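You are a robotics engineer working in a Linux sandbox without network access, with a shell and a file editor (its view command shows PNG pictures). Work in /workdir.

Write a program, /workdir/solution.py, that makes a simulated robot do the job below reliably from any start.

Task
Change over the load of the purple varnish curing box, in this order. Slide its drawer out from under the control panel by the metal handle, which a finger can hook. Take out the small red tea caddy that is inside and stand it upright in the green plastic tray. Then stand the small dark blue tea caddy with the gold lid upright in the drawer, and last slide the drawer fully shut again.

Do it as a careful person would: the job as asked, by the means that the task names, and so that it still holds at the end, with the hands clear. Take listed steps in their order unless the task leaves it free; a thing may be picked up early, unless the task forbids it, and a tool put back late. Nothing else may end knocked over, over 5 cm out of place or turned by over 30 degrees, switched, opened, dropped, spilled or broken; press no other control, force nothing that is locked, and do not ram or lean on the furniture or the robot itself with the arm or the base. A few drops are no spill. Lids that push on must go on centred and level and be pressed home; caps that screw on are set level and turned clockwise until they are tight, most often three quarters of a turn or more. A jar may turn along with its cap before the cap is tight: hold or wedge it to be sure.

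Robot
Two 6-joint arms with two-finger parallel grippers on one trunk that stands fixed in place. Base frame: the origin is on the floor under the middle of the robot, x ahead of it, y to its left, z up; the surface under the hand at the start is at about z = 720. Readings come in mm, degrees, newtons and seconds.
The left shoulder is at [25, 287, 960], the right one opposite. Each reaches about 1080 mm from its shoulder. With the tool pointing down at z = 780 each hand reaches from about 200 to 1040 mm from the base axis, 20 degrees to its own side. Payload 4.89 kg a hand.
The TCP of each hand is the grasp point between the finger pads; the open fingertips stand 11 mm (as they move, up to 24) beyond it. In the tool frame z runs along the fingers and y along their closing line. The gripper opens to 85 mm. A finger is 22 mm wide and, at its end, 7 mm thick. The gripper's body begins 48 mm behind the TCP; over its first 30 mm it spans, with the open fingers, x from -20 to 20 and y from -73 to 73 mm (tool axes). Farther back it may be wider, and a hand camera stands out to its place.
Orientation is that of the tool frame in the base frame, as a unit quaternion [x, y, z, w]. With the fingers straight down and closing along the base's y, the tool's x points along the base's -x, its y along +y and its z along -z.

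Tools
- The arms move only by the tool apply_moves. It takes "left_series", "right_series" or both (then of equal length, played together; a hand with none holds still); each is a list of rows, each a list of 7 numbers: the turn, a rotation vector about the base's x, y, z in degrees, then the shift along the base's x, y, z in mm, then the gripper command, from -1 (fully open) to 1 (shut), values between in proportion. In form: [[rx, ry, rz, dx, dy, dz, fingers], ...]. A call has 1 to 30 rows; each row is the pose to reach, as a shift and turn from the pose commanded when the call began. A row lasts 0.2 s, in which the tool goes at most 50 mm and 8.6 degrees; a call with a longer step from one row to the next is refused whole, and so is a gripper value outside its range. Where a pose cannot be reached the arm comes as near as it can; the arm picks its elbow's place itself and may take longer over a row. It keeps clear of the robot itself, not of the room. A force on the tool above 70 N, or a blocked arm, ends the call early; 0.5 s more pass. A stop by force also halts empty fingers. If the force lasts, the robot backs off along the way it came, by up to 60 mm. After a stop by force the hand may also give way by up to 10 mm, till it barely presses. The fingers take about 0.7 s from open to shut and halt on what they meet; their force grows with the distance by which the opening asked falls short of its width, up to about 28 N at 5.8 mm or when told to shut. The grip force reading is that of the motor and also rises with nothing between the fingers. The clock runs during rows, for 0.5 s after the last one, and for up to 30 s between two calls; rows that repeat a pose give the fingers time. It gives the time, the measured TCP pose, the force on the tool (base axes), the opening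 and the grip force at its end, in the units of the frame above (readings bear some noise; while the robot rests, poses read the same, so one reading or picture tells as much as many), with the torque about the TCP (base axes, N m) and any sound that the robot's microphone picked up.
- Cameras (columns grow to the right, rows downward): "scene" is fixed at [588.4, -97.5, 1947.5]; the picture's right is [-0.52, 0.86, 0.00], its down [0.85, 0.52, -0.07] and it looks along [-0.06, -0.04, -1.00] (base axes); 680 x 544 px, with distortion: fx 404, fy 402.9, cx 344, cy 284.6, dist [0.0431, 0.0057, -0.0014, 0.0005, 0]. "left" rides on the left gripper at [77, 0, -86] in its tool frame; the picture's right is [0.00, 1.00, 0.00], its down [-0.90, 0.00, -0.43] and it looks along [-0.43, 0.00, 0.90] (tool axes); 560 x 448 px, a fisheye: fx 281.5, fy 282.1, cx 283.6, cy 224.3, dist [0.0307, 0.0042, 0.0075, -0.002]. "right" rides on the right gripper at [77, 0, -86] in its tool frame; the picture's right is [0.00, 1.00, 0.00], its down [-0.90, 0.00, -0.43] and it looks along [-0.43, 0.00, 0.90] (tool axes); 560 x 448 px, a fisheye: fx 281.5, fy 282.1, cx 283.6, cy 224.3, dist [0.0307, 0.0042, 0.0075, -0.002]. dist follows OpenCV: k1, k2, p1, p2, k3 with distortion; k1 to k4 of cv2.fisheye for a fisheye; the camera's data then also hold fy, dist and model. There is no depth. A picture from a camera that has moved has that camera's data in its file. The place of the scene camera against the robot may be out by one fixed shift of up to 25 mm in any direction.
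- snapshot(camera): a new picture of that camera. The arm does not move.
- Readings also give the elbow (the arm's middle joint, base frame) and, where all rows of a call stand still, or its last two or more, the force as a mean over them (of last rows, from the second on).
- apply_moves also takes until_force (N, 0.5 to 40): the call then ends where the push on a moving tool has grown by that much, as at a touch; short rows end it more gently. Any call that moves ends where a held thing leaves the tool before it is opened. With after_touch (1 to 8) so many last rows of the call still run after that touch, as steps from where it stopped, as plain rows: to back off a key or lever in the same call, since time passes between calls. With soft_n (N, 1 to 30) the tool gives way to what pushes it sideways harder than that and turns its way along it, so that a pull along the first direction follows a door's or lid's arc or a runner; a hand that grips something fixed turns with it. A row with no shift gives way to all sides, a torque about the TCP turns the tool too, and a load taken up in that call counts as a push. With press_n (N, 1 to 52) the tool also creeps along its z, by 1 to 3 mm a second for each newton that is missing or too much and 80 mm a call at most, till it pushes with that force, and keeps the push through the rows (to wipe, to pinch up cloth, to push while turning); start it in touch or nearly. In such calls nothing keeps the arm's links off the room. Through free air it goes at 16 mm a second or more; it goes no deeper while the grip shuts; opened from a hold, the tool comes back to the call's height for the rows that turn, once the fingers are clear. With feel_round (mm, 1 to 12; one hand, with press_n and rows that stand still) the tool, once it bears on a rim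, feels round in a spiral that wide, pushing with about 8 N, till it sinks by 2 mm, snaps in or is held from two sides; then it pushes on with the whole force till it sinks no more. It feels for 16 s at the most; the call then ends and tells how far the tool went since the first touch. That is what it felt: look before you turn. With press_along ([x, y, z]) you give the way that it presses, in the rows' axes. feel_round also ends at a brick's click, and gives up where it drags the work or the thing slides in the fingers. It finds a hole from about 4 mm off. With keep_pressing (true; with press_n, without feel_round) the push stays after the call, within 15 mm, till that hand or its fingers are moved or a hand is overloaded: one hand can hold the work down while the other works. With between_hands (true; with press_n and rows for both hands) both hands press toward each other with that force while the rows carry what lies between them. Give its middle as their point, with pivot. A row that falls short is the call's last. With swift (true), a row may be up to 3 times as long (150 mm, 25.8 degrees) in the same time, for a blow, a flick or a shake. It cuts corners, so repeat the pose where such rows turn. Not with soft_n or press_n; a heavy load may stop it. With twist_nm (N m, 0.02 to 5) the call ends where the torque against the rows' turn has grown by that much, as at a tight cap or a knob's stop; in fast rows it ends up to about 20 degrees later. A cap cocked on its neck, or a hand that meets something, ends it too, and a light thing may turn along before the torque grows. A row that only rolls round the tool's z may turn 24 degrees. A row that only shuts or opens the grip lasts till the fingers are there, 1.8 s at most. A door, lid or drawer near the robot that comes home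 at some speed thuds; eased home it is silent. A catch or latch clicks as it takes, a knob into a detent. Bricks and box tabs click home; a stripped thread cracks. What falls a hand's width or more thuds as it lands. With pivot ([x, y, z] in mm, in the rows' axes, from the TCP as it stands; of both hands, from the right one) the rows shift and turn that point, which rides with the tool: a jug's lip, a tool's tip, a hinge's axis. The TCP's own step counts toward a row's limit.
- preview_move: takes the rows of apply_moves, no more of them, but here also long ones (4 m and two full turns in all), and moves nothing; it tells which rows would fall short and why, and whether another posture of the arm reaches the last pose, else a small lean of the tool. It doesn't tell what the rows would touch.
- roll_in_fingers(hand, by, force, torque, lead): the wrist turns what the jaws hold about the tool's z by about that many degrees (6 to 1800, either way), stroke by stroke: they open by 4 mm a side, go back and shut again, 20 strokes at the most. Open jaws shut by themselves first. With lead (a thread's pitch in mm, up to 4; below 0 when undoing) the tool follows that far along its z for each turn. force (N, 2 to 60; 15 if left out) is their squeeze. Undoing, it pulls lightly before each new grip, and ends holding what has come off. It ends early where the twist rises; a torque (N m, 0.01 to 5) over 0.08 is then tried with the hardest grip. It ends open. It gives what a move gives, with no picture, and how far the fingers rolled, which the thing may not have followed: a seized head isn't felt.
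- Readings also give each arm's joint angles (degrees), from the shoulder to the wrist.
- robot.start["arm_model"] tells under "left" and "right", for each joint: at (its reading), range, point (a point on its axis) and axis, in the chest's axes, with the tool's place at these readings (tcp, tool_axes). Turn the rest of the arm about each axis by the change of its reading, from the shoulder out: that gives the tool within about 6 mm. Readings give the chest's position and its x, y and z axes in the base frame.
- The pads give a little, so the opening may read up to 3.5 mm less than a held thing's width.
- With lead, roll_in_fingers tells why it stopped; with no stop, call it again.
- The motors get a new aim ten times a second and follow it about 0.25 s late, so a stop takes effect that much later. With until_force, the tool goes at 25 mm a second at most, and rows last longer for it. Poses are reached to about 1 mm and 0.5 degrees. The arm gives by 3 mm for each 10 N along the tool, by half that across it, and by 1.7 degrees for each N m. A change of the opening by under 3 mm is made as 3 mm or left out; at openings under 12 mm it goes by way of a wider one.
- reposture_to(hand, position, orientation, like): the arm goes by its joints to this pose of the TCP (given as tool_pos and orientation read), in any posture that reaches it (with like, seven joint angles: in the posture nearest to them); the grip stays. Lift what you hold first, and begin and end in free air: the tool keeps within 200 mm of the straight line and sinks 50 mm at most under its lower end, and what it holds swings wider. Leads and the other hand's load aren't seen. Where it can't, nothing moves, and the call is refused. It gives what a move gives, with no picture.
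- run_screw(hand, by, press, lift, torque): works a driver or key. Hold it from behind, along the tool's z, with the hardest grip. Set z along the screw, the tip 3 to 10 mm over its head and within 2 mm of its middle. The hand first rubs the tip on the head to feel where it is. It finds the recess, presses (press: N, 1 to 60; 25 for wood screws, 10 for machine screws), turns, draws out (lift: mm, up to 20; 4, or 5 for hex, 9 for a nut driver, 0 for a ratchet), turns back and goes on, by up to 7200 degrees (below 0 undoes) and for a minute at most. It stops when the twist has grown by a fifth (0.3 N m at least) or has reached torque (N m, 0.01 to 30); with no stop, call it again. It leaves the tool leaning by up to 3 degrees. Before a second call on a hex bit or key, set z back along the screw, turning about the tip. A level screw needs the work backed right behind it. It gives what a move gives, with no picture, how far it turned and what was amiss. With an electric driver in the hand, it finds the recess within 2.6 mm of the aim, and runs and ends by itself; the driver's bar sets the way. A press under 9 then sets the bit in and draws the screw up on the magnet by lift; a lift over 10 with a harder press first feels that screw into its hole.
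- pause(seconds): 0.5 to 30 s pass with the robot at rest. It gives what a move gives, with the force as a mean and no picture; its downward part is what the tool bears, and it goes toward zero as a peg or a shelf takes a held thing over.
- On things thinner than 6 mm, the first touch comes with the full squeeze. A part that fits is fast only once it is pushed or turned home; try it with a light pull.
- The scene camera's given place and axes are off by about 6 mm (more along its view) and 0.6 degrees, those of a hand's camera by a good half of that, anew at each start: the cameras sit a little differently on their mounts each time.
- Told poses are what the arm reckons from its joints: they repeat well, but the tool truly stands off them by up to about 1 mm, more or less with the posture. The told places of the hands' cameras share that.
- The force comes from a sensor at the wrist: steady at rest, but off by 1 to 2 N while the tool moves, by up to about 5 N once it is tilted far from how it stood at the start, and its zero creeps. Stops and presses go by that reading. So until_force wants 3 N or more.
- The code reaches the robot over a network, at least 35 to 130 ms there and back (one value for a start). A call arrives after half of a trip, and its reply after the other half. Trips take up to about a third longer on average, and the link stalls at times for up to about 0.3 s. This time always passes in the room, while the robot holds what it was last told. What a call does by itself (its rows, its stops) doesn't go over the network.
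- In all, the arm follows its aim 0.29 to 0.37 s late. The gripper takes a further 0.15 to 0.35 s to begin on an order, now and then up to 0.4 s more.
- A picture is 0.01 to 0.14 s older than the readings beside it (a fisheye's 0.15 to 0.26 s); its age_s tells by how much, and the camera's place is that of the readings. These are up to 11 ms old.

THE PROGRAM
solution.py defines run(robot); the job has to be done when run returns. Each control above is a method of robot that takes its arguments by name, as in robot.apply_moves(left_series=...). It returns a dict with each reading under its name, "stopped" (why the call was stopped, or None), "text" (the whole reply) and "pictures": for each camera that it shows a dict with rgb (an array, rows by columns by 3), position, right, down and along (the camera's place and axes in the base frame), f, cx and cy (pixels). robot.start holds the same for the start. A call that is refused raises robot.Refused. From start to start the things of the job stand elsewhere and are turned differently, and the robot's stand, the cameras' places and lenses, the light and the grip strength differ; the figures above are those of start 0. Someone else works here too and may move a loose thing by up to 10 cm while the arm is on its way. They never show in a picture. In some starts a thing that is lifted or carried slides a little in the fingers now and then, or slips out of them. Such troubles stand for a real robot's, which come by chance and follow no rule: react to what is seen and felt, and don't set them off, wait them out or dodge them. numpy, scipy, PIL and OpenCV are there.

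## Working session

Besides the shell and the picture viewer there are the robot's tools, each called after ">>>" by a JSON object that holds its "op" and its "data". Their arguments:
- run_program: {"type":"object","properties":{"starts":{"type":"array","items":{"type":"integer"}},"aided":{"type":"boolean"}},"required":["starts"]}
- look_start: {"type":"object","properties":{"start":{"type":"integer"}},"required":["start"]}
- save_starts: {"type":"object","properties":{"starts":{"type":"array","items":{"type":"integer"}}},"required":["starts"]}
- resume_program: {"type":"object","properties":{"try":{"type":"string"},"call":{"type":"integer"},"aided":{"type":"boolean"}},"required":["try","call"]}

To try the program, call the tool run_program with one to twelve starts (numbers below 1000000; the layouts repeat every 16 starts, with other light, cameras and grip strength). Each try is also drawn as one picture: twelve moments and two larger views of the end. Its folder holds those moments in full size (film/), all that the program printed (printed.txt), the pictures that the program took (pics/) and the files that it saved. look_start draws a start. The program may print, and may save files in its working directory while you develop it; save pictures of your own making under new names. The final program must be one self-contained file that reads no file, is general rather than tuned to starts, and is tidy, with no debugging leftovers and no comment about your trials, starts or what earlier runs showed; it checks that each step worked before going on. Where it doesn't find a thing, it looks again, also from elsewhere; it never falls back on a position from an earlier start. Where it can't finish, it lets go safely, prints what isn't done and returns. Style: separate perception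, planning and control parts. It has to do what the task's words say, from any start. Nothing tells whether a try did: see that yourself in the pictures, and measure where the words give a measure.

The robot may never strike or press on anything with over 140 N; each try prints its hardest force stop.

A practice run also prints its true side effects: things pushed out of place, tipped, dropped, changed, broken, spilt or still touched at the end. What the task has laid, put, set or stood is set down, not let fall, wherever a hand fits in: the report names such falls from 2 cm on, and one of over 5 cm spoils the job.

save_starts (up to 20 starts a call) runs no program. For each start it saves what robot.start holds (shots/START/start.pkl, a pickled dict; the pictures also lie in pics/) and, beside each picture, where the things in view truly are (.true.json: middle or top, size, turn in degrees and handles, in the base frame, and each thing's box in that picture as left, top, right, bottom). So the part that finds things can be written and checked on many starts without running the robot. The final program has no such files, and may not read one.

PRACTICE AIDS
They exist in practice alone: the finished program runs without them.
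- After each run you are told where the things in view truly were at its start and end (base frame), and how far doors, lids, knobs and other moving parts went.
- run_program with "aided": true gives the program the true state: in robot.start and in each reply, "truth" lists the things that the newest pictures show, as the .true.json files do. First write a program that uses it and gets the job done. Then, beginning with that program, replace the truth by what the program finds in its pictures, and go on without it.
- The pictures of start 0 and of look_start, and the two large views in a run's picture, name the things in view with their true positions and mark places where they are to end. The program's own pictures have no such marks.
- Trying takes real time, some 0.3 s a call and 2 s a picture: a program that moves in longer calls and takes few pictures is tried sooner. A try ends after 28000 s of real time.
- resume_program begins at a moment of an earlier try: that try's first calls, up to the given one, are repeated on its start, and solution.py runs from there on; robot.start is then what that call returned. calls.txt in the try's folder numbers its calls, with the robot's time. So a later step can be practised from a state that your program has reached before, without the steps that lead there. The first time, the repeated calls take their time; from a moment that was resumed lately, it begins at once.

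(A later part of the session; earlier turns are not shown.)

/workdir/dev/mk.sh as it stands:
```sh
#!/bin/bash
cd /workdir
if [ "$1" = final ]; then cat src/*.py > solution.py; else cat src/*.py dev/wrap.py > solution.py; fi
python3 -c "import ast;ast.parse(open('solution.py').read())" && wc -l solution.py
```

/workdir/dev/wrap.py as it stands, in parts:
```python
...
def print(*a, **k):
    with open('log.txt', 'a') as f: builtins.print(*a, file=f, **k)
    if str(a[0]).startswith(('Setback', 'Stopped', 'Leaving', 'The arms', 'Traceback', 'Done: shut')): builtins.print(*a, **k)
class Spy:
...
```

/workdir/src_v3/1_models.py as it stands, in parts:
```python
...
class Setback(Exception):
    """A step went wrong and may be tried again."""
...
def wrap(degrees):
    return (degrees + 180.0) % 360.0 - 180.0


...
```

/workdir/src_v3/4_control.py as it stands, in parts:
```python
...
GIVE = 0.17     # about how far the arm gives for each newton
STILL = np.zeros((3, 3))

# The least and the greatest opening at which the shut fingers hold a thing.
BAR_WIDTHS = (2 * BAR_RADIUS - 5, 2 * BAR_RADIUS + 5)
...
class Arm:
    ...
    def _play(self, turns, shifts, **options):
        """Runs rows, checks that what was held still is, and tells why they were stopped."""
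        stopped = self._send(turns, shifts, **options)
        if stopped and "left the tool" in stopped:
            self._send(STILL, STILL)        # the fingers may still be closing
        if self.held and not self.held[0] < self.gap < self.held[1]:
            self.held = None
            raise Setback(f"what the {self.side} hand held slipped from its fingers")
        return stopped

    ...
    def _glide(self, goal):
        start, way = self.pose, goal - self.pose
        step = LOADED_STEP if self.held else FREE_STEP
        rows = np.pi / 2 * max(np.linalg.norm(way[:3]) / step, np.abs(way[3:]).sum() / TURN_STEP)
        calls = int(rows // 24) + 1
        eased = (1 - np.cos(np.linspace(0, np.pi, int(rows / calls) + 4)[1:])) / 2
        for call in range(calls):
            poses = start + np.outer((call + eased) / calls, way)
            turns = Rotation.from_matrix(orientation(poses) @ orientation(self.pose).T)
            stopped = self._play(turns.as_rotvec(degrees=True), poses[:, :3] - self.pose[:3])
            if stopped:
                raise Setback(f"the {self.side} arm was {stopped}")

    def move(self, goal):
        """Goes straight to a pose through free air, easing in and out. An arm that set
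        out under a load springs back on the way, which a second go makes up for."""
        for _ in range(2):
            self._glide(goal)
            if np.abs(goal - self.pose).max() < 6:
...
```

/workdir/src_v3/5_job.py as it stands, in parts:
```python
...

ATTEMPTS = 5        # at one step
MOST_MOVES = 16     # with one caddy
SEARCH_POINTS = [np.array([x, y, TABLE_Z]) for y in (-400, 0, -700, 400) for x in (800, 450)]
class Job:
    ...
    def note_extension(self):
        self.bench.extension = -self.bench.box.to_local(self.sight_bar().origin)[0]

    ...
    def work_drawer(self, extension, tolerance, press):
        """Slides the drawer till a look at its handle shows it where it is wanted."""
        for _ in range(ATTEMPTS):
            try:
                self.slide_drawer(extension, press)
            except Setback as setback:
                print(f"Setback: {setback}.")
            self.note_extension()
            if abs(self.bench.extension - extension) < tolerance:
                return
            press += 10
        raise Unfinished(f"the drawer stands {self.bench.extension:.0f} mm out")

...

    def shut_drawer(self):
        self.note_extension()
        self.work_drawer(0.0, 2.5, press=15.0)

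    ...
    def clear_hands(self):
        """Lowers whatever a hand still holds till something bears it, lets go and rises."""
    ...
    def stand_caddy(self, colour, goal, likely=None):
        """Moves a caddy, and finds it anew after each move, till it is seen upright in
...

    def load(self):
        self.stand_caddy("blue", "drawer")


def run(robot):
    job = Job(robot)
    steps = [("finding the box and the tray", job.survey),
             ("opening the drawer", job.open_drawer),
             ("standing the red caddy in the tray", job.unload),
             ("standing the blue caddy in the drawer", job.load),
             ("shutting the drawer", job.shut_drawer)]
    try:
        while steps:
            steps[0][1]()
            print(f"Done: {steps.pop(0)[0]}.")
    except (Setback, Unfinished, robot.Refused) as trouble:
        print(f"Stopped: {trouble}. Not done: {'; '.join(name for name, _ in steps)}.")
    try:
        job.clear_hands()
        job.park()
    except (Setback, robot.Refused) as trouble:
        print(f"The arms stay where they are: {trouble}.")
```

```bash
cd /workdir && grep -n "left the tool\|Setback" runs/013_start21/log.txt | cut -c1-300; sed -n '/#7[0-9] /,$p' runs/013_start21/log.txt | cut -c1-260 | head -60; grep -h "left the tool" -A2 runs/0*/log.txt | cut -c1-260 | head -80
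```

```text
  #70 t164.0 r n20 [  0.   -0.    0.2  19.  335.9  -0.1   1. ] uf -> [ 816.5 -285.5  900.1   -0.1    0.1    4.8] F [0.7, -0.2, -0.7] gap 48.0  []
  #71 t168.7 r n20 [ -0.1   0.3   0.   19.3 335.8  -0.1   1. ] uf -> [835.9  50.6 899.4  -0.1  -0.2   4.5] F [0.3, 0.8, -0.7] gap 48.0  []
  #72 t172.5 r n15 [  0.    0.    0.   -0.1  -0.3 -71.4   1. ] uf5.0 -> [836.   50.3 828.8  -0.1  -0.2   4.5] F [0.1, 0.4, -0.4] gap 48.0  []
  #73 t174.8 r n8 [  0.    0.    0.   -0.2  -0.  -30.8   1. ] uf5.0 -> [836.1  50.1 797.6  -0.1  -0.2   4.5] F [0.6, 0.7, -0.3] gap 48.0  []
  #74 t177.7 r n14 [  0.    0.    0.   -0.3   0.2 -26.6   1. ] uf5.0 -> [836.1  50.1 782.9  -0.1  -0.2   4.5] F [1.2, 0.2, 0.7] gap 48.0 stopped in row 11 (right hand): the force on the tool changed by as much as was asked; the commanded pose now lies on the r
  #75 t179.6 r n3 [ 0.   0.   0.   0.   0.   0.  -0.9] uf -> [836.1  50.1 782.8  -0.1  -0.2   4.5] F [0.6, 0.2, 0.8] gap 80.4  []
  #76 t181.2 r n4 [ 0.   0.   0.   0.   0.  45.  -0.9] uf -> [836.   49.9 827.3  -0.1  -0.2   4.5] F [0.5, 0.4, -0.2] gap 80.4  []
  #77 t182.9 r n5 [ 0.   0.   0.   0.   0.  72.7 -0.9] uf -> [835.7  50.2 899.9  -0.1  -0.2   4.5] F [0.6, 0.6, -0.2] gap 80.4  []
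  #78 t186.1 r n12 [  4.3 -15.1  30.  -46.2 -27.7  71.4  -0.9] uf -> [789.9  22.1 971.5  29.9   0.1  19.7] F [1.6, 0.6, 0.5] gap 80.4  []
  #79 t187.7 r n3 [ 0.  0.  0.  0.  0.  0. -1.] uf -> [790.   22.1 971.7  29.8   0.1  19.7] F [1.7, 0.4, 0.2] gap 85.2  []
  #80 snap right [([413.0, 30.0, 742.0], 0), ([838.0, 50.0, 770.0], 0)] [([412.0, 60.0, 724.0], 110.0)] [([[739.0, 50.0, 788.0]], 200.0)]
    find_caddies [(array([836. ,  48.5, 770. ]), array([0., 0., 1.]), 0.85, 1)]
    find_caddies [(array([836. ,  48.5, 770. ]), array([0., 0., 1.]), 0.85, 1)]
Done: standing the blue caddy in the drawer.
  #81 t193.0 r n15 [  -3.8    9.1  -14.8 -205.  -291.1   39.1   -1. ] uf -> [ 584.  -268.8 1011.    15.5    0.1   10.1] F [1.0, 0.3, 0.6] gap 85.2  []
  #82 t196.8 r n15 [  -1.5   10.   -15.4 -204.  -291.2   39.    -1. ] uf -> [ 380.1 -560.  1050.    -0.3   -0.2    0. ] F [0.9, 0.5, -0.1] gap 85.2  []
  #83 t200.7 l n16 [  21.4   -8.7  -44.6  113.3 -254.4  -90.9   -1. ] uf -> [493.6 305.6 958.8 -45.   22.6  -0.1] F [-0.5, -0.3, 0.8] gap 85.2  []
  #84 t204.7 l n16 [   8.7  -21.3  -44.6  113.2 -255.   -90.8   -1. ] uf -> [606.9  50.5 868.1 -90.1  45.   -0.1] F [-1.4, 0.4, 0.5] gap 85.2  []
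  #85 snap left [([413.0, 30.0, 742.0], 0), ([838.0, 50.0, 770.0], 0)] [([412.0, 60.0, 724.0], 110.0)] [([[739.0, 50.0, 788.0]], 200.0)]
    find_bar Frame(origin=array([736.9,  51.6, 720. ]), yaw=-0.08602963431716608)
  #86 t206.9 l n6 [ -0.1  -0.   -0.   84.    0.  -34.1   0.3] uf -> [690.9  49.9 833.3 -90.2  45.1   0.2] F [-1.9, 0.1, 0.3] gap 30.0  []
  #87 t210.0 l n12 [  0.    0.    0.   42.4   0.5 -41.8   0.3] uf8.0 -> [733.5  50.5 791.9 -90.2  45.1   0.2] F [-1.6, 0.2, 0.5] gap 30.0  []
  #88 t212.0 l n3 [0. 0. 0. 0. 0. 0. 1.] uf -> [734.4  50.1 792.9 -89.6  45.3   0.7] F [1.3, 0.0, 2.9] gap 11.5  []
  #89 t213.3 l n3 [ 0.   0.   0.  15.  -0.   0.4  1. ] uf -> [744.5  50.5 793.  -89.5  45.1   0.7] F [-11.6, -0.5, 2.7] gap 11.5  []
  #90 t215.3 l n6 [ 0.   0.   0.  35.  -0.2  0.4  1. ] uf -> [779.7  50.3 792.8 -89.6  44.9   0.7] F [-11.7, 2.0, 1.2] gap 11.5  []
  #91 t217.2 l n6 [ 0.   0.   0.  35.   0.3  0.2  1. ] uf -> [814.8  50.3 792.9 -89.4  44.9   0.8] F [-10.3, -0.7, 1.8] gap 11.5  []
  #92 t219.2 l n6 [ 0.   0.   0.  35.  -0.2  0.3  1. ] uf -> [849.3  50.3 793.1 -89.4  44.9   0.8] F [-11.0, 1.8, 1.3] gap 11.5  []
  #93 t221.1 l n6 [ 0.   0.   0.  35.   0.2  0.2  1. ] uf -> [885.   50.3 792.9 -89.6  44.8   0.6] F [-10.4, 0.5, -0.8] gap 11.5  []
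  #94 t223.1 l n6 [ 0.   0.   0.  35.   0.  -0.2  1. ] uf -> [919.2  50.3 793.  -89.6  44.8   0.6] F [-11.3, 0.5, 2.0] gap 11.5  []
  #95 t224.2 l n2 [ 0.   0.   0.  10.3  0.1  0.3  1. ] uf -> [929.8  50.3 793.  -89.6  44.8   0.6] F [-11.4, 0.0, 1.4] gap 11.5  []
  #96 t225.4 l n2 [ 0.   0.   0.   2.5 -0.   0.2  1. ] uf -> [932.4  50.3 793.  -89.6  44.8   0.6] F [-11.4, 0.0, 0.9] gap 11.5  []
  #97 t226.5 l n2 [ 0.   0.   0.   2.5 -0.   0.1  1. ] uf -> [934.3  50.1 793.1 -89.6  44.8   0.6] F [-12.1, -0.1, 0.3] gap 11.5  ['heard: thud']
  #98 t227.7 l n2 [ 0.   0.   0.   2.5 -0.   0.   1. ] uf -> [934.3  50.1 793.1 -89.5  44.7   0.7] F [-22.0, 2.1, 0.5] gap 11.5  []
  #99 t228.8 l n2 [0.  0.  0.  2.5 0.3 0.  1. ] uf -> [934.3  50.1 793.1 -89.7  44.5   0.6] F [-31.5, 3.9, 1.2] gap 11.5  []
  #100 t230.2 l n3 [ 0.   0.   0.  -4.   0.5  0.1  1. ] uf -> [934.3  50.1 793.1 -89.6  44.6   0.5] F [-18.3, -1.0, 0.5] gap 11.5  []
  #101 t232.3 l n3 [0.  0.  0.  0.  0.  0.  0.3] uf -> [934.3  50.1 793.1 -89.5  44.6   0.7] F [-1.6, 0.2, 0.5] gap 30.5  []
  #102 t234.1 l n5 [  0.    0.    0.  -42.1   0.4  42.7   0.3] uf -> [897.1  52.1 836.8 -89.9  45.    0.1] F [-1.6, -0.2, -0.3] gap 30.5  []
  #103 t236.0 l n6 [  0.1  -0.   -0.  -90.3  -2.   31.2   0.3] uf -> [806.9  50.6 868.5 -89.8  45.    0.4] F [-1.1, -0.1, 0.0] gap 30.5  []
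  #104 t237.4 l n3 [ 0.3 -0.   0.  -0.1 -0.5 -0.5  0.3] uf -> [806.3  49.5 867.1 -89.8  44.9   0.3] F [-1.4, 0.1, 0.4] gap 30.5  []
  #105 t239.5 l n3 [ 0.  0.  0.  0.  0.  0. -1.] uf -> [806.3  49.5 867.5 -90.4  45.2  -0.2] F [-1.5, 0.2, 0.3] gap 85.2  []
  #106 snap left [([413.0, 30.0, 742.0], 0), ([1038.0, 50.0, 770.0], 0)] [([412.0, 60.0, 724.0], 110.0)] [([[939.0, 50.0, 788.0]], 0.0)]
    find_bar Frame(origin=array([937.3,  50.8, 720. ]), yaw=-0.0)
Done: shutting the drawer.
  #107 t241.4 l n4 [ 0.   0.   0.   0.   0.  32.5 -1. ] uf -> [806.7  49.3 899.8 -90.4  45.2  -0.2] F [-1.1, 0.2, -0.1] gap 85.2  []
  #108 t245.3 l n16 [  -8.8   21.5   44.6 -213.4  255.3   75.1   -1. ] uf -> [594.  304.4 975.4 -45.3  22.3  -0.3] F [0.2, -0.7, 0.6] gap 85.2  []
  #109 t249.3 l n16 [ -21.3    8.5   44.6 -214.   255.6   74.6   -1. ] uf -> [ 379.8  560.4 1050.3    0.2   -0.     0.1] F [0.6, -0.3, 0.3] gap 85.2  []
real time 401 s
  #156 t395.1 r n8 [  0.    0.    0.   -0.1   0.4 -30.1   1. ] uf5.0 -> [858.2   9.2 823.2 134.6  -0.2 -44.9] F [0.7, -1.4, -0.4] gap 20.8 stopped in row 1 (right hand): the held thing left the tool; the commanded pose is now the measured one []
Setback: the blue caddy slipped from the fingers.
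  #157 t397.2 r n7 [ 0.   0.   0.   0.   0.  76.8  1. ] uf -> [858.3   9.4 900.4 134.6  -0.2 -44.9] F [1.2, -1.4, -0.9] gap 0.0  []
--
  #65 t145.3 r n26 [ -0.2  -0.1   0.4 254.9 366.8  -0.1   1. ] uf -> [ 746.2 -164.2  900.     0.     0.1    4.4] F [0.1, -0.3, 0.0] gap 16.0 stopped in row 14 (right hand): the held thing left the tool; the commanded pose is now the measured one ['heard: thud'
Setback: the right arm was stopped in row 14 (right hand): the held thing left the tool; the commanded pose is now the measured one.
  #66 t149.5 r n17 [  -0.1  -15.6   -0.  -194.7 -200.8   39.3    1. ] uf -> [ 550.9 -365.   939.2    0.1   -0.    20. ] F [1.2, 0.6, -0.5] gap 0.0  []
  #67 t151.8 r n3 [ 0.  0.  0.  0.  0.  0. -1.] uf -> [ 550.9 -364.9  939.1    0.1   -0.    20. ] F [0.7, 0.9, -0.6] gap 85.2  []
--
  #66 t158.1 r n16 [ -0.1  -0.1  -0.4 182.  188.7   0.4   1. ] uf -> [825.6 -59.3 900.6  -0.2   0.2   9.1] F [1.4, -0.3, -0.4] gap 23.1 stopped in row 10 (right hand): the held thing left the tool; the commanded pose is now the measured one ['heard: thud']
Setback: the right arm was stopped in row 10 (right hand): the held thing left the tool; the commanded pose is now the measured one.
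  #67 t161.9 r n15 [  -0.1   -5.5    0.1 -178.7 -157.6   19.3    1. ] uf -> [ 646.7 -217.   919.8   -0.1    0.2   14.2] F [2.1, 0.4, 0.1] gap 0.0  []
  #68 t165.7 r n15 [  -0.2   -5.7    0.1 -178.4 -157.5   19.5    1. ] uf -> [ 468.2 -374.3  939.    -0.    -0.1   19.9] F [2.0, 0.3, -0.1] gap 0.0  []
--
  #39 t85.5 l n5 [ 0.  0.  0.  0.  0. 45.  1.] uf -> [956.   37.5 825.1   0.1  -0.3  35.7] F [1.1, -0.3, 0.7] gap 36.4 stopped in row 5 (left hand): the held thing left the tool; the commanded pose is now the measured one []
  #40 t87.7 l n7 [  0.    0.    0.  -45.   -0.   74.9   1. ] uf -> [910.7  37.5 899.5   0.1  -0.3  35.7] F [0.6, 0.5, 0.4] gap 0.0  []
  #41 t89.1 l n3 [ 0.3 -0.3 -0.1  1.2 -0.2  0.5  1. ] uf -> [911.9  37.7 900.5   0.1  -0.3  35.7] F [0.3, 0.2, 0.6] gap 0.0  []
--
  #41 t87.4 l n17 [  -0.    -0.1  -18.8 -257.3   59.9  109.9    1. ] uf -> [ 656.    39.4 1009.   -48.6   -0.1   22.5] F [0.3, -0.1, -0.1] gap 30.4 stopped in row 17 (left hand): the held thing left the tool; the commanded pose is now the measured one ['heard:
  #42 t91.5 l n17 [   0.1    0.    18.7  254.7  -59.7 -109.     1. ] uf -> [910.2 -19.7 900.5 -30.2  -0.1  22.5] F [-0.7, 0.4, 0.6] gap 0.0  []
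  #43 t95.4 l n16 [  0.    0.    0.   16.1  -0.6 -73.5   1. ] uf5.0 -> [926.8 -20.2 826.  -30.2  -0.1  22.5] F [-0.4, -0.1, 0.4] gap 0.0  []
--
  #86 t209.0 r n5 [ 0.  0.  0.  0.  0. 45.  1.] uf -> [ 506.  -697.7  797.7    2.8   -0.2   44.8] F [-1.1, 5.3, -3.8] gap 33.6 stopped in row 5 (right hand): the held thing left the tool; the commanded pose is now the measured one []
  #87 t210.3 r n3 [0. 0. 0. 0. 0. 0. 1.] uf -> [ 506.1 -697.8  797.5    2.8   -0.1   44.8] F [-1.1, 5.2, -3.9] gap 0.0  []
Setback: what the right hand held slipped from its fingers.
--
  #103 t266.0 r n19 [ 25.7  16.9 -50.8 146.1 251.1   0.    1. ] uf -> [ 811.9 -205.4  900.6  -82.5   -0.2  -14.5] F [0.4, 0.6, 0.1] gap 27.2 stopped in row 19 (right hand): the held thing left the tool; the commanded pose is now the measured one ['heard: thud'
  #104 t267.3 r n3 [0. 0. 0. 0. 0. 0. 1.] uf -> [ 812.1 -205.4  900.6  -82.5   -0.2  -14.7] F [0.2, 0.4, 0.3] gap 0.0  []
Setback: what the right hand held slipped from its fingers.
--
  #121 t304.7 r n16 [  45.2   -0.    -0.  -154.9 -195.     0.3    1. ] uf -> [ 641.4 -550.2  900.   -89.9    0.2   -8.5] F [0.5, 1.2, 0.1] gap 0.3 stopped in row 5 (right hand): the held thing left the tool; the commanded pose is now the measured one ['heard: 
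  #122 t306.0 r n3 [0. 0. 0. 0. 0. 0. 1.] uf -> [ 641.3 -550.3  899.9  -90.     0.2   -8.5] F [0.5, 0.9, 0.5] gap 0.0  []
Setback: what the right hand held slipped from its fingers.
--
  #64 t151.7 r n21 [   0.     0.     0.     0.    -0.8 -102.     1. ] uf5.0 -> [ 512.2 -690.9  877.3  -67.5   -0.2   45.2] F [0.7, -0.8, -2.0] gap 22.8 stopped in row 5 (right hand): the held thing left the tool; the commanded pose is now the measured one ['he
  #65 t153.1 r n3 [0. 0. 0. 0. 0. 0. 1.] uf -> [ 512.1 -690.8  877.3  -67.5   -0.2   45.2] F [0.6, -0.3, -2.2] gap 0.0  []
Setback: what the right hand held slipped from its fingers.
--
  #99 t239.9 r n8 [  0.    0.    0.    0.    0.  102.6   1. ] uf -> [ 509.5 -691.9  898.1  -60.4    0.    44.9] F [-0.1, -0.4, -1.8] gap 12.9 stopped in row 8 (right hand): the held thing left the tool; the commanded pose is now the measured one ['heard: thud'
  #100 t241.3 r n3 [0. 0. 0. 0. 0. 0. 1.] uf -> [ 509.5 -691.9  898.4  -60.3    0.    45. ] F [0.4, -0.2, -2.0] gap 0.0  []
Setback: what the right hand held slipped from its fingers.
--
  #115 t274.5 r n19 [ -0.2   0.   -0.  -72.3 303.6  -0.    1. ] uf -> [ 479.4 -440.3  899.8  -60.    -0.     0.2] F [0.6, -0.2, 0.7] gap 7.7 stopped in row 5 (right hand): the held thing left the tool; the commanded pose is now the measured one ['heard: thud']
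  #116 t275.9 r n3 [0. 0. 0. 0. 0. 0. 1.] uf -> [ 479.2 -440.3  899.8  -60.    -0.1    0.1] F [0.3, -0.5, 1.1] gap 0.0  []
Setback: what the right hand held slipped from its fingers.
--
  #67 t149.9 r n5 [ 0.  0.  0.  0.  0. 45.  1.] uf -> [ 802.3 -497.2  795.9    0.4   -0.4    4.2] F [-0.7, 0.1, -0.4] gap 36.0 stopped in row 5 (right hand): the held thing left the tool; the commanded pose is now the measured one []
  #68 t151.2 r n3 [0. 0. 0. 0. 0. 0. 1.] uf -> [ 802.2 -497.1  796.3    0.4   -0.4    4.2] F [-0.9, 0.2, 0.2] gap 0.0  []
Setback: what the right hand held slipped from its fingers.
--
  #73 t170.6 r n5 [ 0.  0.  0.  0.  0. 45.  1.] uf -> [ 657.3 -443.3  796.3   -0.1    0.     8.8] F [0.6, -0.4, 0.1] gap 33.6 stopped in row 5 (right hand): the held thing left the tool; the commanded pose is now the measured one []
  #74 t171.9 r n3 [0. 0. 0. 0. 0. 0. 1.] uf -> [ 657.3 -443.4  796.5   -0.1    0.     8.8] F [0.5, -0.2, 0.0] gap 0.0  []
Setback: what the right hand held slipped from its fingers.
--
  #88 t205.6 r n8 [  0.    0.    0.    0.    0.  104.1   1. ] uf -> [ 652.7 -443.3  884.3   -0.1    0.     9.5] F [0.3, 0.1, -0.6] gap 10.5 stopped in row 7 (right hand): the held thing left the tool; the commanded pose is now the measured one []
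  #89 t206.9 r n3 [0. 0. 0. 0. 0. 0. 1.] uf -> [ 652.9 -443.4  884.2   -0.1    0.     9.4] F [0.0, 0.1, -0.7] gap 0.0  []
Setback: what the right hand held slipped from its fingers.
```

```bash
cd /workdir && python3 - <<'EOF'
import re
p='src/4_control.py'; s=open(p).read()
s=s.replace('''STILL = np.zeros((3, 3))
''','''STILL = np.zeros((3, 3))
LOSS = "left the tool"      # how the robot tells that a thing has left the fingers
''')
s=s.replace('''        if stopped and "left the tool" in stopped:
''','''        if stopped and LOSS in stopped:
''')
s=s.replace('''            if stopped:
                raise Setback(f"the {self.side} arm was {stopped}")

    def move(self, goal):
        """Goes straight to a pose through free air, easing in and out. An arm that set
        out under a load springs back on the way, which a second go makes up for."""
        for _ in range(2):
''','''            if stopped and LOSS in stopped:
                return
            if stopped:
                raise Setback(f"the {self.side} arm was {stopped}")

    def move(self, goal):
        """Goes straight to a pose through free air, easing in and out. Another go makes
        up for an arm that springs back from a load, or that stopped at a loss which
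        changed nothing between the fingers."""
        for _ in range(3):
''')
open(p,'w').write(s)
p='src/5_job.py'; s=open(p).read()
s=s.replace('''        """Slides the drawer till a look at its handle shows it where it is wanted."""
        for _ in range(ATTEMPTS):
''','''        """Slides the drawer till a look at its handle shows it where it is wanted."""
        self.note_extension()
        for _ in range(ATTEMPTS):
''')
s=s.replace('''    def shut_drawer(self):
        self.note_extension()
''','''    def shut_drawer(self):
''')
s=s.replace('''    def load(self):
        self.stand_caddy("blue", "drawer")

''','''    def load(self):
        self.stand_caddy("blue", "drawer")

    # ---- seeing a step through

    def see_through(self, step):
        """Does a step, and begins it anew after a setback that it could not deal with."""
        for _ in range(RESTARTS):
            try:
                return step()
            except Setback as setback:
                print(f"Beginning the step anew: {setback}.")
                with suppress(Setback):
                    self.clear_hands()
        return step()

''')
s=s.replace('''ATTEMPTS = 5        # at one step
''','''RESTARTS = 2        # of one step
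ATTEMPTS = 5        # at one action
''')
s=s.replace('''            steps[0][1]()
''','''            job.see_through(steps[0][1])
''')
open(p,'w').write(s)
p='dev/wrap.py'; s=open(p).read()
s=s.replace("('Setback', 'Stopped',","('Setback', 'Beginning', 'Stopped',")
open(p,'w').write(s)
EOF
diff -r src_v3 src; cat src/2_perception.py
```

```text
diff -r src_v3/4_control.py src/4_control.py
8a9
> LOSS = "left the tool"      # how the robot tells that a thing has left the fingers
44c45
<         if stopped and "left the tool" in stopped:
---
>         if stopped and LOSS in stopped:
75a77,78
>             if stopped and LOSS in stopped:
>                 return
80,82c83,86
<         """Goes straight to a pose through free air, easing in and out. An arm that set
<         out under a load springs back on the way, which a second go makes up for."""
<         for _ in range(2):
---
>         """Goes straight to a pose through free air, easing in and out. Another go makes
>         up for an arm that springs back from a load, or that stopped at a loss which
>         changed nothing between the fingers."""
>         for _ in range(3):
diff -r src_v3/5_job.py src/5_job.py
6c6,7
< ATTEMPTS = 5        # at one step
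---
> RESTARTS = 2        # of one step
> ATTEMPTS = 5        # at one action
197a199
>         self.note_extension()
213d214
<         self.note_extension()
342a344,356
>     # ---- seeing a step through
> 
>     def see_through(self, step):
>         """Does a step, and begins it anew after a setback that it could not deal with."""
>         for _ in range(RESTARTS):
>             try:
>                 return step()
>             except Setback as setback:
>                 print(f"Beginning the step anew: {setback}.")
>                 with suppress(Setback):
>                     self.clear_hands()
>         return step()
> 
353c367
<             steps[0][1]()
---
>             job.see_through(steps[0][1])
# ======================================================================================
# Perception
# ======================================================================================

# Hue from, hue to, least saturation; after the table has been made white. Gold reaches
# into olive, as the lids mirror the green tray.
COLOURS = {"purple": (238, 285, 0.15), "green": (120, 180, 0.22), "gold": (26, 118, 0.42),
           "red": (335, 15, 0.42), "blue": (210, 240, 0.25), "print": (15, 75, 0.2)}
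GOOD_FIT = 0.7


def disc(radius):
    return cv2.getStructuringElement(cv2.MORPH_ELLIPSE, (2 * int(radius) + 1,) * 2)


def morph(mask, operation, radius):
    return cv2.morphologyEx(mask.astype(np.uint8), operation, disc(radius)) > 0


def patches(mask, least_area):
    """The connected patches of a mask as (mask, middle pixel), the largest first."""
    _, labels, stats, middles = cv2.connectedComponentsWithStats(mask.astype(np.uint8))
    areas = stats[:, cv2.CC_STAT_AREA]
    return [(labels == i, middles[i]) for i in np.argsort(-areas) if i and areas[i] >= least_area]


def hull(mask):
    ring = cv2.convexHull(cv2.findNonZero(mask.astype(np.uint8)))
    return cv2.fillConvexPoly(np.zeros(mask.shape, np.uint8), ring, 1) > 0


def colour_masks(rgb):
    image = cv2.GaussianBlur(rgb.astype(np.float32), (0, 0), 0.8)
    high, low = image.max(axis=2), image.min(axis=2)
    pale = (high - low < 0.25 * high) & (high >= np.percentile(high, 55))
    white = np.median(image[pale], axis=0) if pale.any() else np.ones(3, np.float32)
    hue, saturation, value = cv2.split(cv2.cvtColor(image * (white.mean() / white),
                                                    cv2.COLOR_RGB2HSV))
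    coloured = saturation * value > 7
    masks = {name: coloured & (saturation > least) & ((hue - first) % 360 < (last - first) % 360)
             for name, (first, last, least) in COLOURS.items()}
    uneven = cv2.morphologyEx(value, cv2.MORPH_GRADIENT, disc(2)) > 0.15 * value
    masks["bare"] = (saturation < 0.12) & (value > 0.6 * white.mean()) & ~uneven
    masks["glare"] = (high > 248) & ~masks["gold"]
    return masks


class View:
    """A picture with its camera's geometry, its colour masks and its blind parts."""

    def __init__(self, picture, pose=None, gap=None, offset=(0, 0, 0)):
        self.position = np.array(picture["position"], float)
        self.axes = np.array([picture["right"], picture["down"], picture["along"]], float)
        self.focal = np.array([picture["f"], picture.get("fy", picture["f"])], float)
        self.middle = np.array([picture["cx"], picture["cy"]], float)
        self.lens = np.r_[picture.get("dist", []), np.zeros(5)][:5]
        self.fisheye = picture.get("model") == "fisheye"
        self.masks = colour_masks(picture["rgb"])
        self.blind = morph(picture["rgb"].max(axis=2) < 3, cv2.MORPH_OPEN, 3)
        if pose is not None:
            self.position += orientation(pose) @ offset
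            self.blind |= self._hand_mask(pose, gap)

    def _hand_mask(self, pose, gap):
        mask = np.zeros(self.blind.shape, bool)
        for part in finger_parts(gap):
            mask |= self.drawn(pose[:3] + part @ orientation(pose).T)
        return morph(mask, cv2.MORPH_DILATE, 6)

    def project(self, points):
        x, y, z = ((points - self.position) @ self.axes.T).T
        if self.fisheye:
            radius = np.hypot(x, y) + 1e-9
            angle = np.arctan2(radius, z)
            scale = angle * np.polyval(np.r_[self.lens[3::-1], 1], np.minimum(angle, 1.5) ** 2)
            flat = np.c_[x, y] * (scale / radius)[:, None]
        else:
            k1, k2, p1, p2, k3 = self.lens
            x, y = x / z, y / z
            r2 = np.minimum(x * x + y * y, 1.5)
            scale = 1 + r2 * (k1 + r2 * (k2 + r2 * k3))
            flat = np.c_[x * scale + 2 * p1 * x * y + p2 * (r2 + 2 * x * x),
                         y * scale + 2 * p2 * x * y + p1 * (r2 + 2 * y * y)]
        return flat * self.focal + self.middle

    def rays(self, pixels):
        flat = ((np.asarray(pixels, float) - self.middle) / self.focal).reshape(-1, 1, 2)
        if self.fisheye:
            flat = cv2.fisheye.undistortPoints(flat, np.eye(3), self.lens[:4])
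        else:
            flat = cv2.undistortPoints(flat, np.eye(3), self.lens)
        return unit(np.c_[flat[:, 0], np.ones(len(flat))] @ self.axes)

    def on_level(self, pixels, z):
        """Where the pixels' rays meet a level; far away for rays that do not."""
        rays = self.rays(pixels)
        return self.position + rays * ((z - self.position[2]) / np.minimum(rays[:, 2:], -0.02))

    def scale_at(self, point):
        """Pixels per mm."""
        return self.focal.mean() / np.linalg.norm(point - self.position)

    def outline(self, points):
        """The outline in the picture of the convex solid round some points."""
        rays = unit(points - self.position)
        middle = unit(rays.mean(axis=0))
        flat = rays @ np.array(across(middle)).T / np.maximum(rays @ middle, 1e-3)[:, None]
        ring = rays[cv2.convexHull(flat.astype(np.float32), returnPoints=False)[:, 0]]
        onward = np.roll(ring, -1, axis=0)
        longest = np.linalg.norm(onward - ring, axis=1).max() * self.focal.mean()
        dense = np.linspace(ring, onward, int(np.clip(longest / 2, 2, 80)), endpoint=False, axis=1)
        return self.project(self.position + dense.reshape(-1, 3))

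    def drawn(self, points):
        canvas = np.zeros(self.blind.shape, np.uint8)
        cv2.fillPoly(canvas, [self.outline(points).clip(-1e4, 1e4).round().astype(np.int32)], 1)
        return canvas > 0

    def area(self, points):
        return max(1.0, cv2.contourArea(self.outline(points).astype(np.float32)))

    def share_shown(self, points):
        """How much of a solid's outline lies in the picture and off its blind parts."""
        return min(1.0, (self.drawn(points) & ~self.blind).sum() / self.area(points))

    def toward(self, point, bench, spared):
        """This view, blind also in glare and where a wall stands before a point, but
        for some spared pixels."""
        hidden = self.masks["glare"].copy()
        for frame, block in bench.obstacles("caddies", point):
            (low, high), (there, here) = block, frame.to_local(np.array([point, self.position]))
            before = (there > high) & (here < high) | (there < low) & (here > low)
            if before.any() and block not in (HANDLE, *TRUNK):
                hidden |= self.drawn(frame.to_base(corners(block)))
        view = copy(self)
        view.blind = self.blind | hidden & ~spared
        return view


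class Evidence:
    """Weights for and against a thing in each pixel, to be summed inside its outline."""

    def __init__(self, view, weights):
        self.view = view
        self.sums = np.pad(np.where(view.blind, 0.0, weights), 1).cumsum(axis=1)

    def within(self, points):
        """The sum inside the outline, taken as an integral along it."""
        ring = self.view.outline(points)
        onward = np.roll(ring, -1, axis=0)
        sense = np.sign(np.sum(ring[:, 0] * onward[:, 1] - ring[:, 1] * onward[:, 0]))
        limit = np.array(self.sums.shape[::-1]) - 1.001
        at = np.clip((ring + onward) / 2 + (0.5, 1.0), 0, limit)
        (col, row), (right, down) = at.astype(int).T, (at % 1).T
        upper = self.sums[row, col] * (1 - right) + self.sums[row, col + 1] * right
        lower = self.sums[row + 1, col] * (1 - right) + self.sums[row + 1, col + 1] * right
        return sense * np.dot(upper * (1 - down) + lower * down, onward[:, 1] - ring[:, 1])


def climb(score, starts, steps):
    """The best (parameters, score) that local searches from some starts reach."""
    def search(start, scale, tolerance):
        simplex = np.vstack([start, start + scale * np.diag(steps)])
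        options = dict(initial_simplex=simplex, xatol=tolerance, fatol=np.inf, maxfev=300)
        return minimize(lambda p: -score(p), start, method="Nelder-Mead", options=options)

    rough = min((search(np.array(s, float), 1.0, 1.0) for s in starts), key=lambda r: r.fun)
    fine = search(rough.x, 0.3, 0.05)
    return fine.x, -fine.fun


def camera_offset(picture, pose, gap):
    """How far a hand camera sits from its given place, in the tool frame. It is found
    from the edges of the two dark finger pads, whose place is known."""
    view, axes = View(picture), orientation(pose)
    shade = cv2.GaussianBlur(np.log(picture["rgb"].max(axis=2) + 10.0), (0, 0), 1.0)
    y, z = gap / 2 + 1.2, fingertip_reach(gap)
    edges = [((-9, y, z), (9, y, z), -1), ((-11, y, z - 2), (-11, y, z - 32), -1),
             ((11, y + 1.3, z - 2), (11, y + 1.3, z - 34), 1)]
    astride = np.array([[(0, 0.7, 0)], [(0, -0.7, 0)]])
    pairs = np.concatenate([np.linspace(start, end, 12) + lighter * astride
                            for start, end, lighter in edges], axis=1)
    pairs = np.concatenate([pairs, pairs * (1, -1, 1)], axis=1)

    def contrast(offsets):
        points = pose[:3] + (pairs - np.reshape(offsets, (-1, 1, 1, 3))) @ axes.T
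        pixels = view.project(points.reshape(-1, 3))
        values = map_coordinates(shade, pixels.T[::-1], order=1, mode="nearest")
        light, dark = np.moveaxis(values.reshape(points.shape[:3]), 1, 0)
        return np.tanh((light - dark) / 0.6).mean(axis=1)

    grid = np.array(list(itertools.product(range(-12, 13), range(-8, 9), range(-16, 17))), float)
    best, score = climb(lambda p: contrast(p)[0], [grid[np.argmax(contrast(grid))]], (1, 1, 1))
    return best if score > 0.4 else np.zeros(3)


def fit_frame(evidence, solid, starts):
    """The frame on the table in which a solid's outline best covers the evidence."""
    def frame(p):
        return Frame(np.array([p[0], p[1], TABLE_Z]), p[2])

    best, score = climb(lambda p: evidence.within(frame(p).to_base(solid)), starts, (30, 30, 8))
    return frame(best), score


def find_box(view, extension=0.0):
    """The box's frame from its purple outline, or None."""
    purple = morph(view.masks["purple"], cv2.MORPH_OPEN, 1)
    found = patches(morph(purple, cv2.MORPH_CLOSE, 8), 1500)
    if not found:
        return None
    patch, pixel = found[0]
    filled = patch.astype(np.uint8)
    cv2.drawContours(filled, cv2.findContours(filled, cv2.RETR_EXTERNAL,
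                                              cv2.CHAIN_APPROX_SIMPLE)[0], -1, 1, -1)
    solid = np.vstack([corners(BOX_BODY), corners(BOX_PLINTH),
                       corners(DRAWER_FRONT) - (extension, 0, 0)])
    middle = view.on_level(pixel, TABLE_Z + BOX_BODY[1][2] / 2)[0]
    yaws = bearing(middle) + np.array([-25, 0, 25])
    starts = [(*(middle - depth * heading(yaw))[:2], yaw) for yaw in yaws for depth in (80, 200)]
    box, score = fit_frame(Evidence(view, np.where(filled, 1.0, -0.7)), solid, starts)
    facing = abs(wrap(box.yaw - bearing(box.origin))) < 45
    return box if facing and score > 0.7 * (filled & ~view.blind).sum() else None


def find_bar(view, drawer):
    """The frame of the drawer from its handle bar, a pale rod before purple, or None."""
    purple = morph(view.masks["purple"], cv2.MORPH_OPEN, 1)
    z = drawer.origin[2] + BAR_HEIGHT
    width = 2 * BAR_RADIUS * view.scale_at(np.r_[drawer.origin[:2], z])
    holes = morph(purple, cv2.MORPH_CLOSE, 2 * width) & ~purple & ~view.masks["gold"]
    rods = morph(holes & ~view.blind, cv2.MORPH_OPEN, width / 4)
    starts = []
    for _, pixel in patches(rods, 2 * width ** 2):
        middle = view.on_level(pixel, z)[0]
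        if np.linalg.norm((middle - drawer.origin)[:2]) < 70:
            starts.append(middle[:2])
    if not starts:
        return None

    bends = np.array([(*bend, BAR_HEIGHT) for bend in BAR_BENDS])
    pieces = [cylinder(a, unit(b - a), BAR_RADIUS, (0, np.linalg.norm(b - a)), 12)
              for a, b in zip(bends, bends[1:])]
    evidence = Evidence(view, np.where(holes, 1.0, -1.0))

    def frame(p):
        return Frame(np.r_[p, drawer.origin[2]], drawer.yaw)

    best, score = climb(lambda p: sum(evidence.within(frame(p).to_base(piece)) for piece in pieces),
                        starts, (4, 6))
    area = sum(view.drawn(frame(best).to_base(piece)).sum() for piece in pieces)
    return frame(best) if score > GOOD_FIT * area else None


def find_tray(view, near=None):
    """The tray's frame from its green outline, and how much of it is seen; or None."""
    green = morph(morph(view.masks["green"], cv2.MORPH_OPEN, 1), cv2.MORPH_CLOSE, 3)
    rows, cols = np.nonzero(green)
    if len(rows) < 800:
        return None
    points = view.on_level(np.c_[cols, rows], TABLE_Z + TRAY_HEIGHT / 2)
    focus, reach = (np.array([500.0, 0.0]), 600) if near is None else (near.origin[:2], 330)
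    close = np.linalg.norm(points[:, :2] - focus, axis=1) < reach
    green[rows[~close], cols[~close]] = False
    if close.sum() < 800:
        return None
    middle = np.median(points[close, :2], axis=0)
    solid = np.vstack([corners(((*-TRAY_HALF, TRAY_HEIGHT - 4), (*TRAY_HALF, TRAY_HEIGHT))),
                       corners(((*(8 - TRAY_HALF), 0), (*(TRAY_HALF - 8), 0)))])
    evidence = Evidence(view, np.where(green, 1.0, -0.3))
    tray, score = fit_frame(evidence, solid, [(*middle, yaw) for yaw in range(0, 180, 30)])
    if near is not None:
        as_before, its_score = fit_frame(evidence, solid, [(*near.origin[:2], near.yaw)])
        tray = as_before if its_score > 0.97 * score else tray
    drawn = view.drawn(tray.to_base(solid)) & ~view.blind
    if (drawn & green).sum() < 0.85 * (green & ~view.blind).sum():
        return None
    return tray, (drawn & green).sum() / drawn.sum() * view.share_shown(tray.to_base(solid))


def fit_caddy(view, patch, colour, centre, floor):
    """The way of standing or lying that best explains a patch of lid and body."""
    lid = patch & morph(view.masks["gold"], cv2.MORPH_OPEN, 2.2 * view.scale_at(centre))
    as_lid = Evidence(view, np.where(lid, 1.0, -1.0))
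    as_body = Evidence(view, np.where(lid, -1.0, np.where(patch, 1.0, -0.5)))

    def front(caddy):
        """Whether the lid faces the camera, and the part that does."""
        lid_first = np.dot(view.position - caddy.centre, caddy.axis) > 0
        seam = CADDY_HEIGHT - LID_HEIGHT
        return lid_first, caddy.points(start=seam) if lid_first else caddy.points(end=seam)

    def score(caddy):
        lid_first, part = front(caddy)
        near, far = (as_lid, as_body) if lid_first else (as_body, as_lid)
        return far.within(caddy.points()) + near.within(part) - far.within(part)

    def on_end(sense):
        return lambda p: Caddy(np.r_[p, floor + CADDY_HEIGHT / 2], sense * UP)

    def on_side(p):
        return Caddy(np.r_[p[:2], floor + CADDY_RADIUS], heading(p[2]))

    turned = max(((*centre[:2], yaw) for yaw in range(0, 360, 30)), key=lambda p: score(on_side(p)))
    fits = []
    for model, start in ((on_end(1), centre[:2]), (on_end(-1), centre[:2]), (on_side, turned)):
        best, value = climb(lambda p: score(model(p)), [start], (5, 5, 12)[:len(start)])
        fits.append((value, model(best)))
    caddy = max(fits, key=lambda fit: fit[0])[1]
    lid_first, part = front(caddy)
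    shown = view.drawn(caddy.points()) & ~view.blind
    body = shown & (view.drawn(part) != lid_first)
    both = shown & patch
    fit = (both.sum() + (both & (body != lid)).sum()) / (2 * (shown | patch).sum())
    fit *= 1.0 if lid.any() else 0.88
    return replace(caddy, fit=fit * min(1.0, 0.2 + view.share_shown(caddy.points())),
                   colour_seen=(body & view.masks[colour]).sum() > max(0.1 * body.sum(), 15))


def find_caddies(view, colour, bench):
    """All that looks like the caddy of this colour, the best fit first."""
    other = view.masks["blue" if colour == "red" else "red"]
    core = morph(view.masks["gold"] | view.masks[colour], cv2.MORPH_OPEN, 1)
    joined = morph(core | (view.masks["print"] & morph(core, cv2.MORPH_DILATE, 2)),
                   cv2.MORPH_CLOSE, 3)
    found = []
    for patch, pixel in patches(joined & ~view.blind, 40):
        floor = bench.floor_under(view.on_level(pixel, TABLE_Z + DRAWER_FLOOR + CADDY_RADIUS)[0])
        centre = view.on_level(pixel, floor + CADDY_RADIUS)[0]
        size = patch.sum() / (np.pi * (CADDY_RADIUS * view.scale_at(centre)) ** 2)
        if not (0.4 < size < 2.2 and WORK_AREA.covers(centre)):
            continue
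        clear = view.toward(centre, bench, spared=patch)
        caddy = fit_caddy(clear, hull(patch) & ~clear.blind, colour, centre, floor)
        drawn = view.drawn(caddy.points())
        rival = (drawn & other).sum() > max((drawn & view.masks[colour]).sum(), 0.03 * drawn.sum())
        if caddy.fit > 0.5 and not rival:
            found.append(caddy)
    return sorted(found, key=lambda caddy: -caddy.fit)


def shows_gone(view, caddy, colour, bench):
    """Whether a view shows something else in much of the place where a caddy was."""
    own = view.masks["gold"] | view.masks[colour] | view.masks["print"]
    other = ~own & ~view.toward(caddy.centre, bench, spared=own).blind
    return (view.drawn(caddy.points()) & other).sum() > 0.4 * view.area(caddy.points())


def find_clutter(view, caddies):
    """Points of the table at which a view from above shows neither the bare top, with
    its small stains, nor the box, the tray or one of the caddies."""
    job_things = morph(view.masks["purple"] | view.masks["green"], cv2.MORPH_OPEN, 1)
    for caddy in caddies:
        job_things |= view.drawn(caddy.points())
    job_things = morph(job_things, cv2.MORPH_DILATE, 7)
    taken = morph(~view.masks["bare"] & ~job_things, cv2.MORPH_CLOSE, 3)
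    taken = sum((patch for patch, _ in patches(taken, 150)), view.blind) > 0
    spots = WORK_AREA.spots(0, 180)
    pixels = view.project(spots + 12 * UP)
    return spots[map_coordinates(taken.astype(np.uint8), pixels.T[::-1], order=0, cval=1) > 0]
```

```bash
cd /workdir && dev/mk.sh final && awk 'length>100' solution.py | wc -l
```

```text
1640 solution.py
0
```

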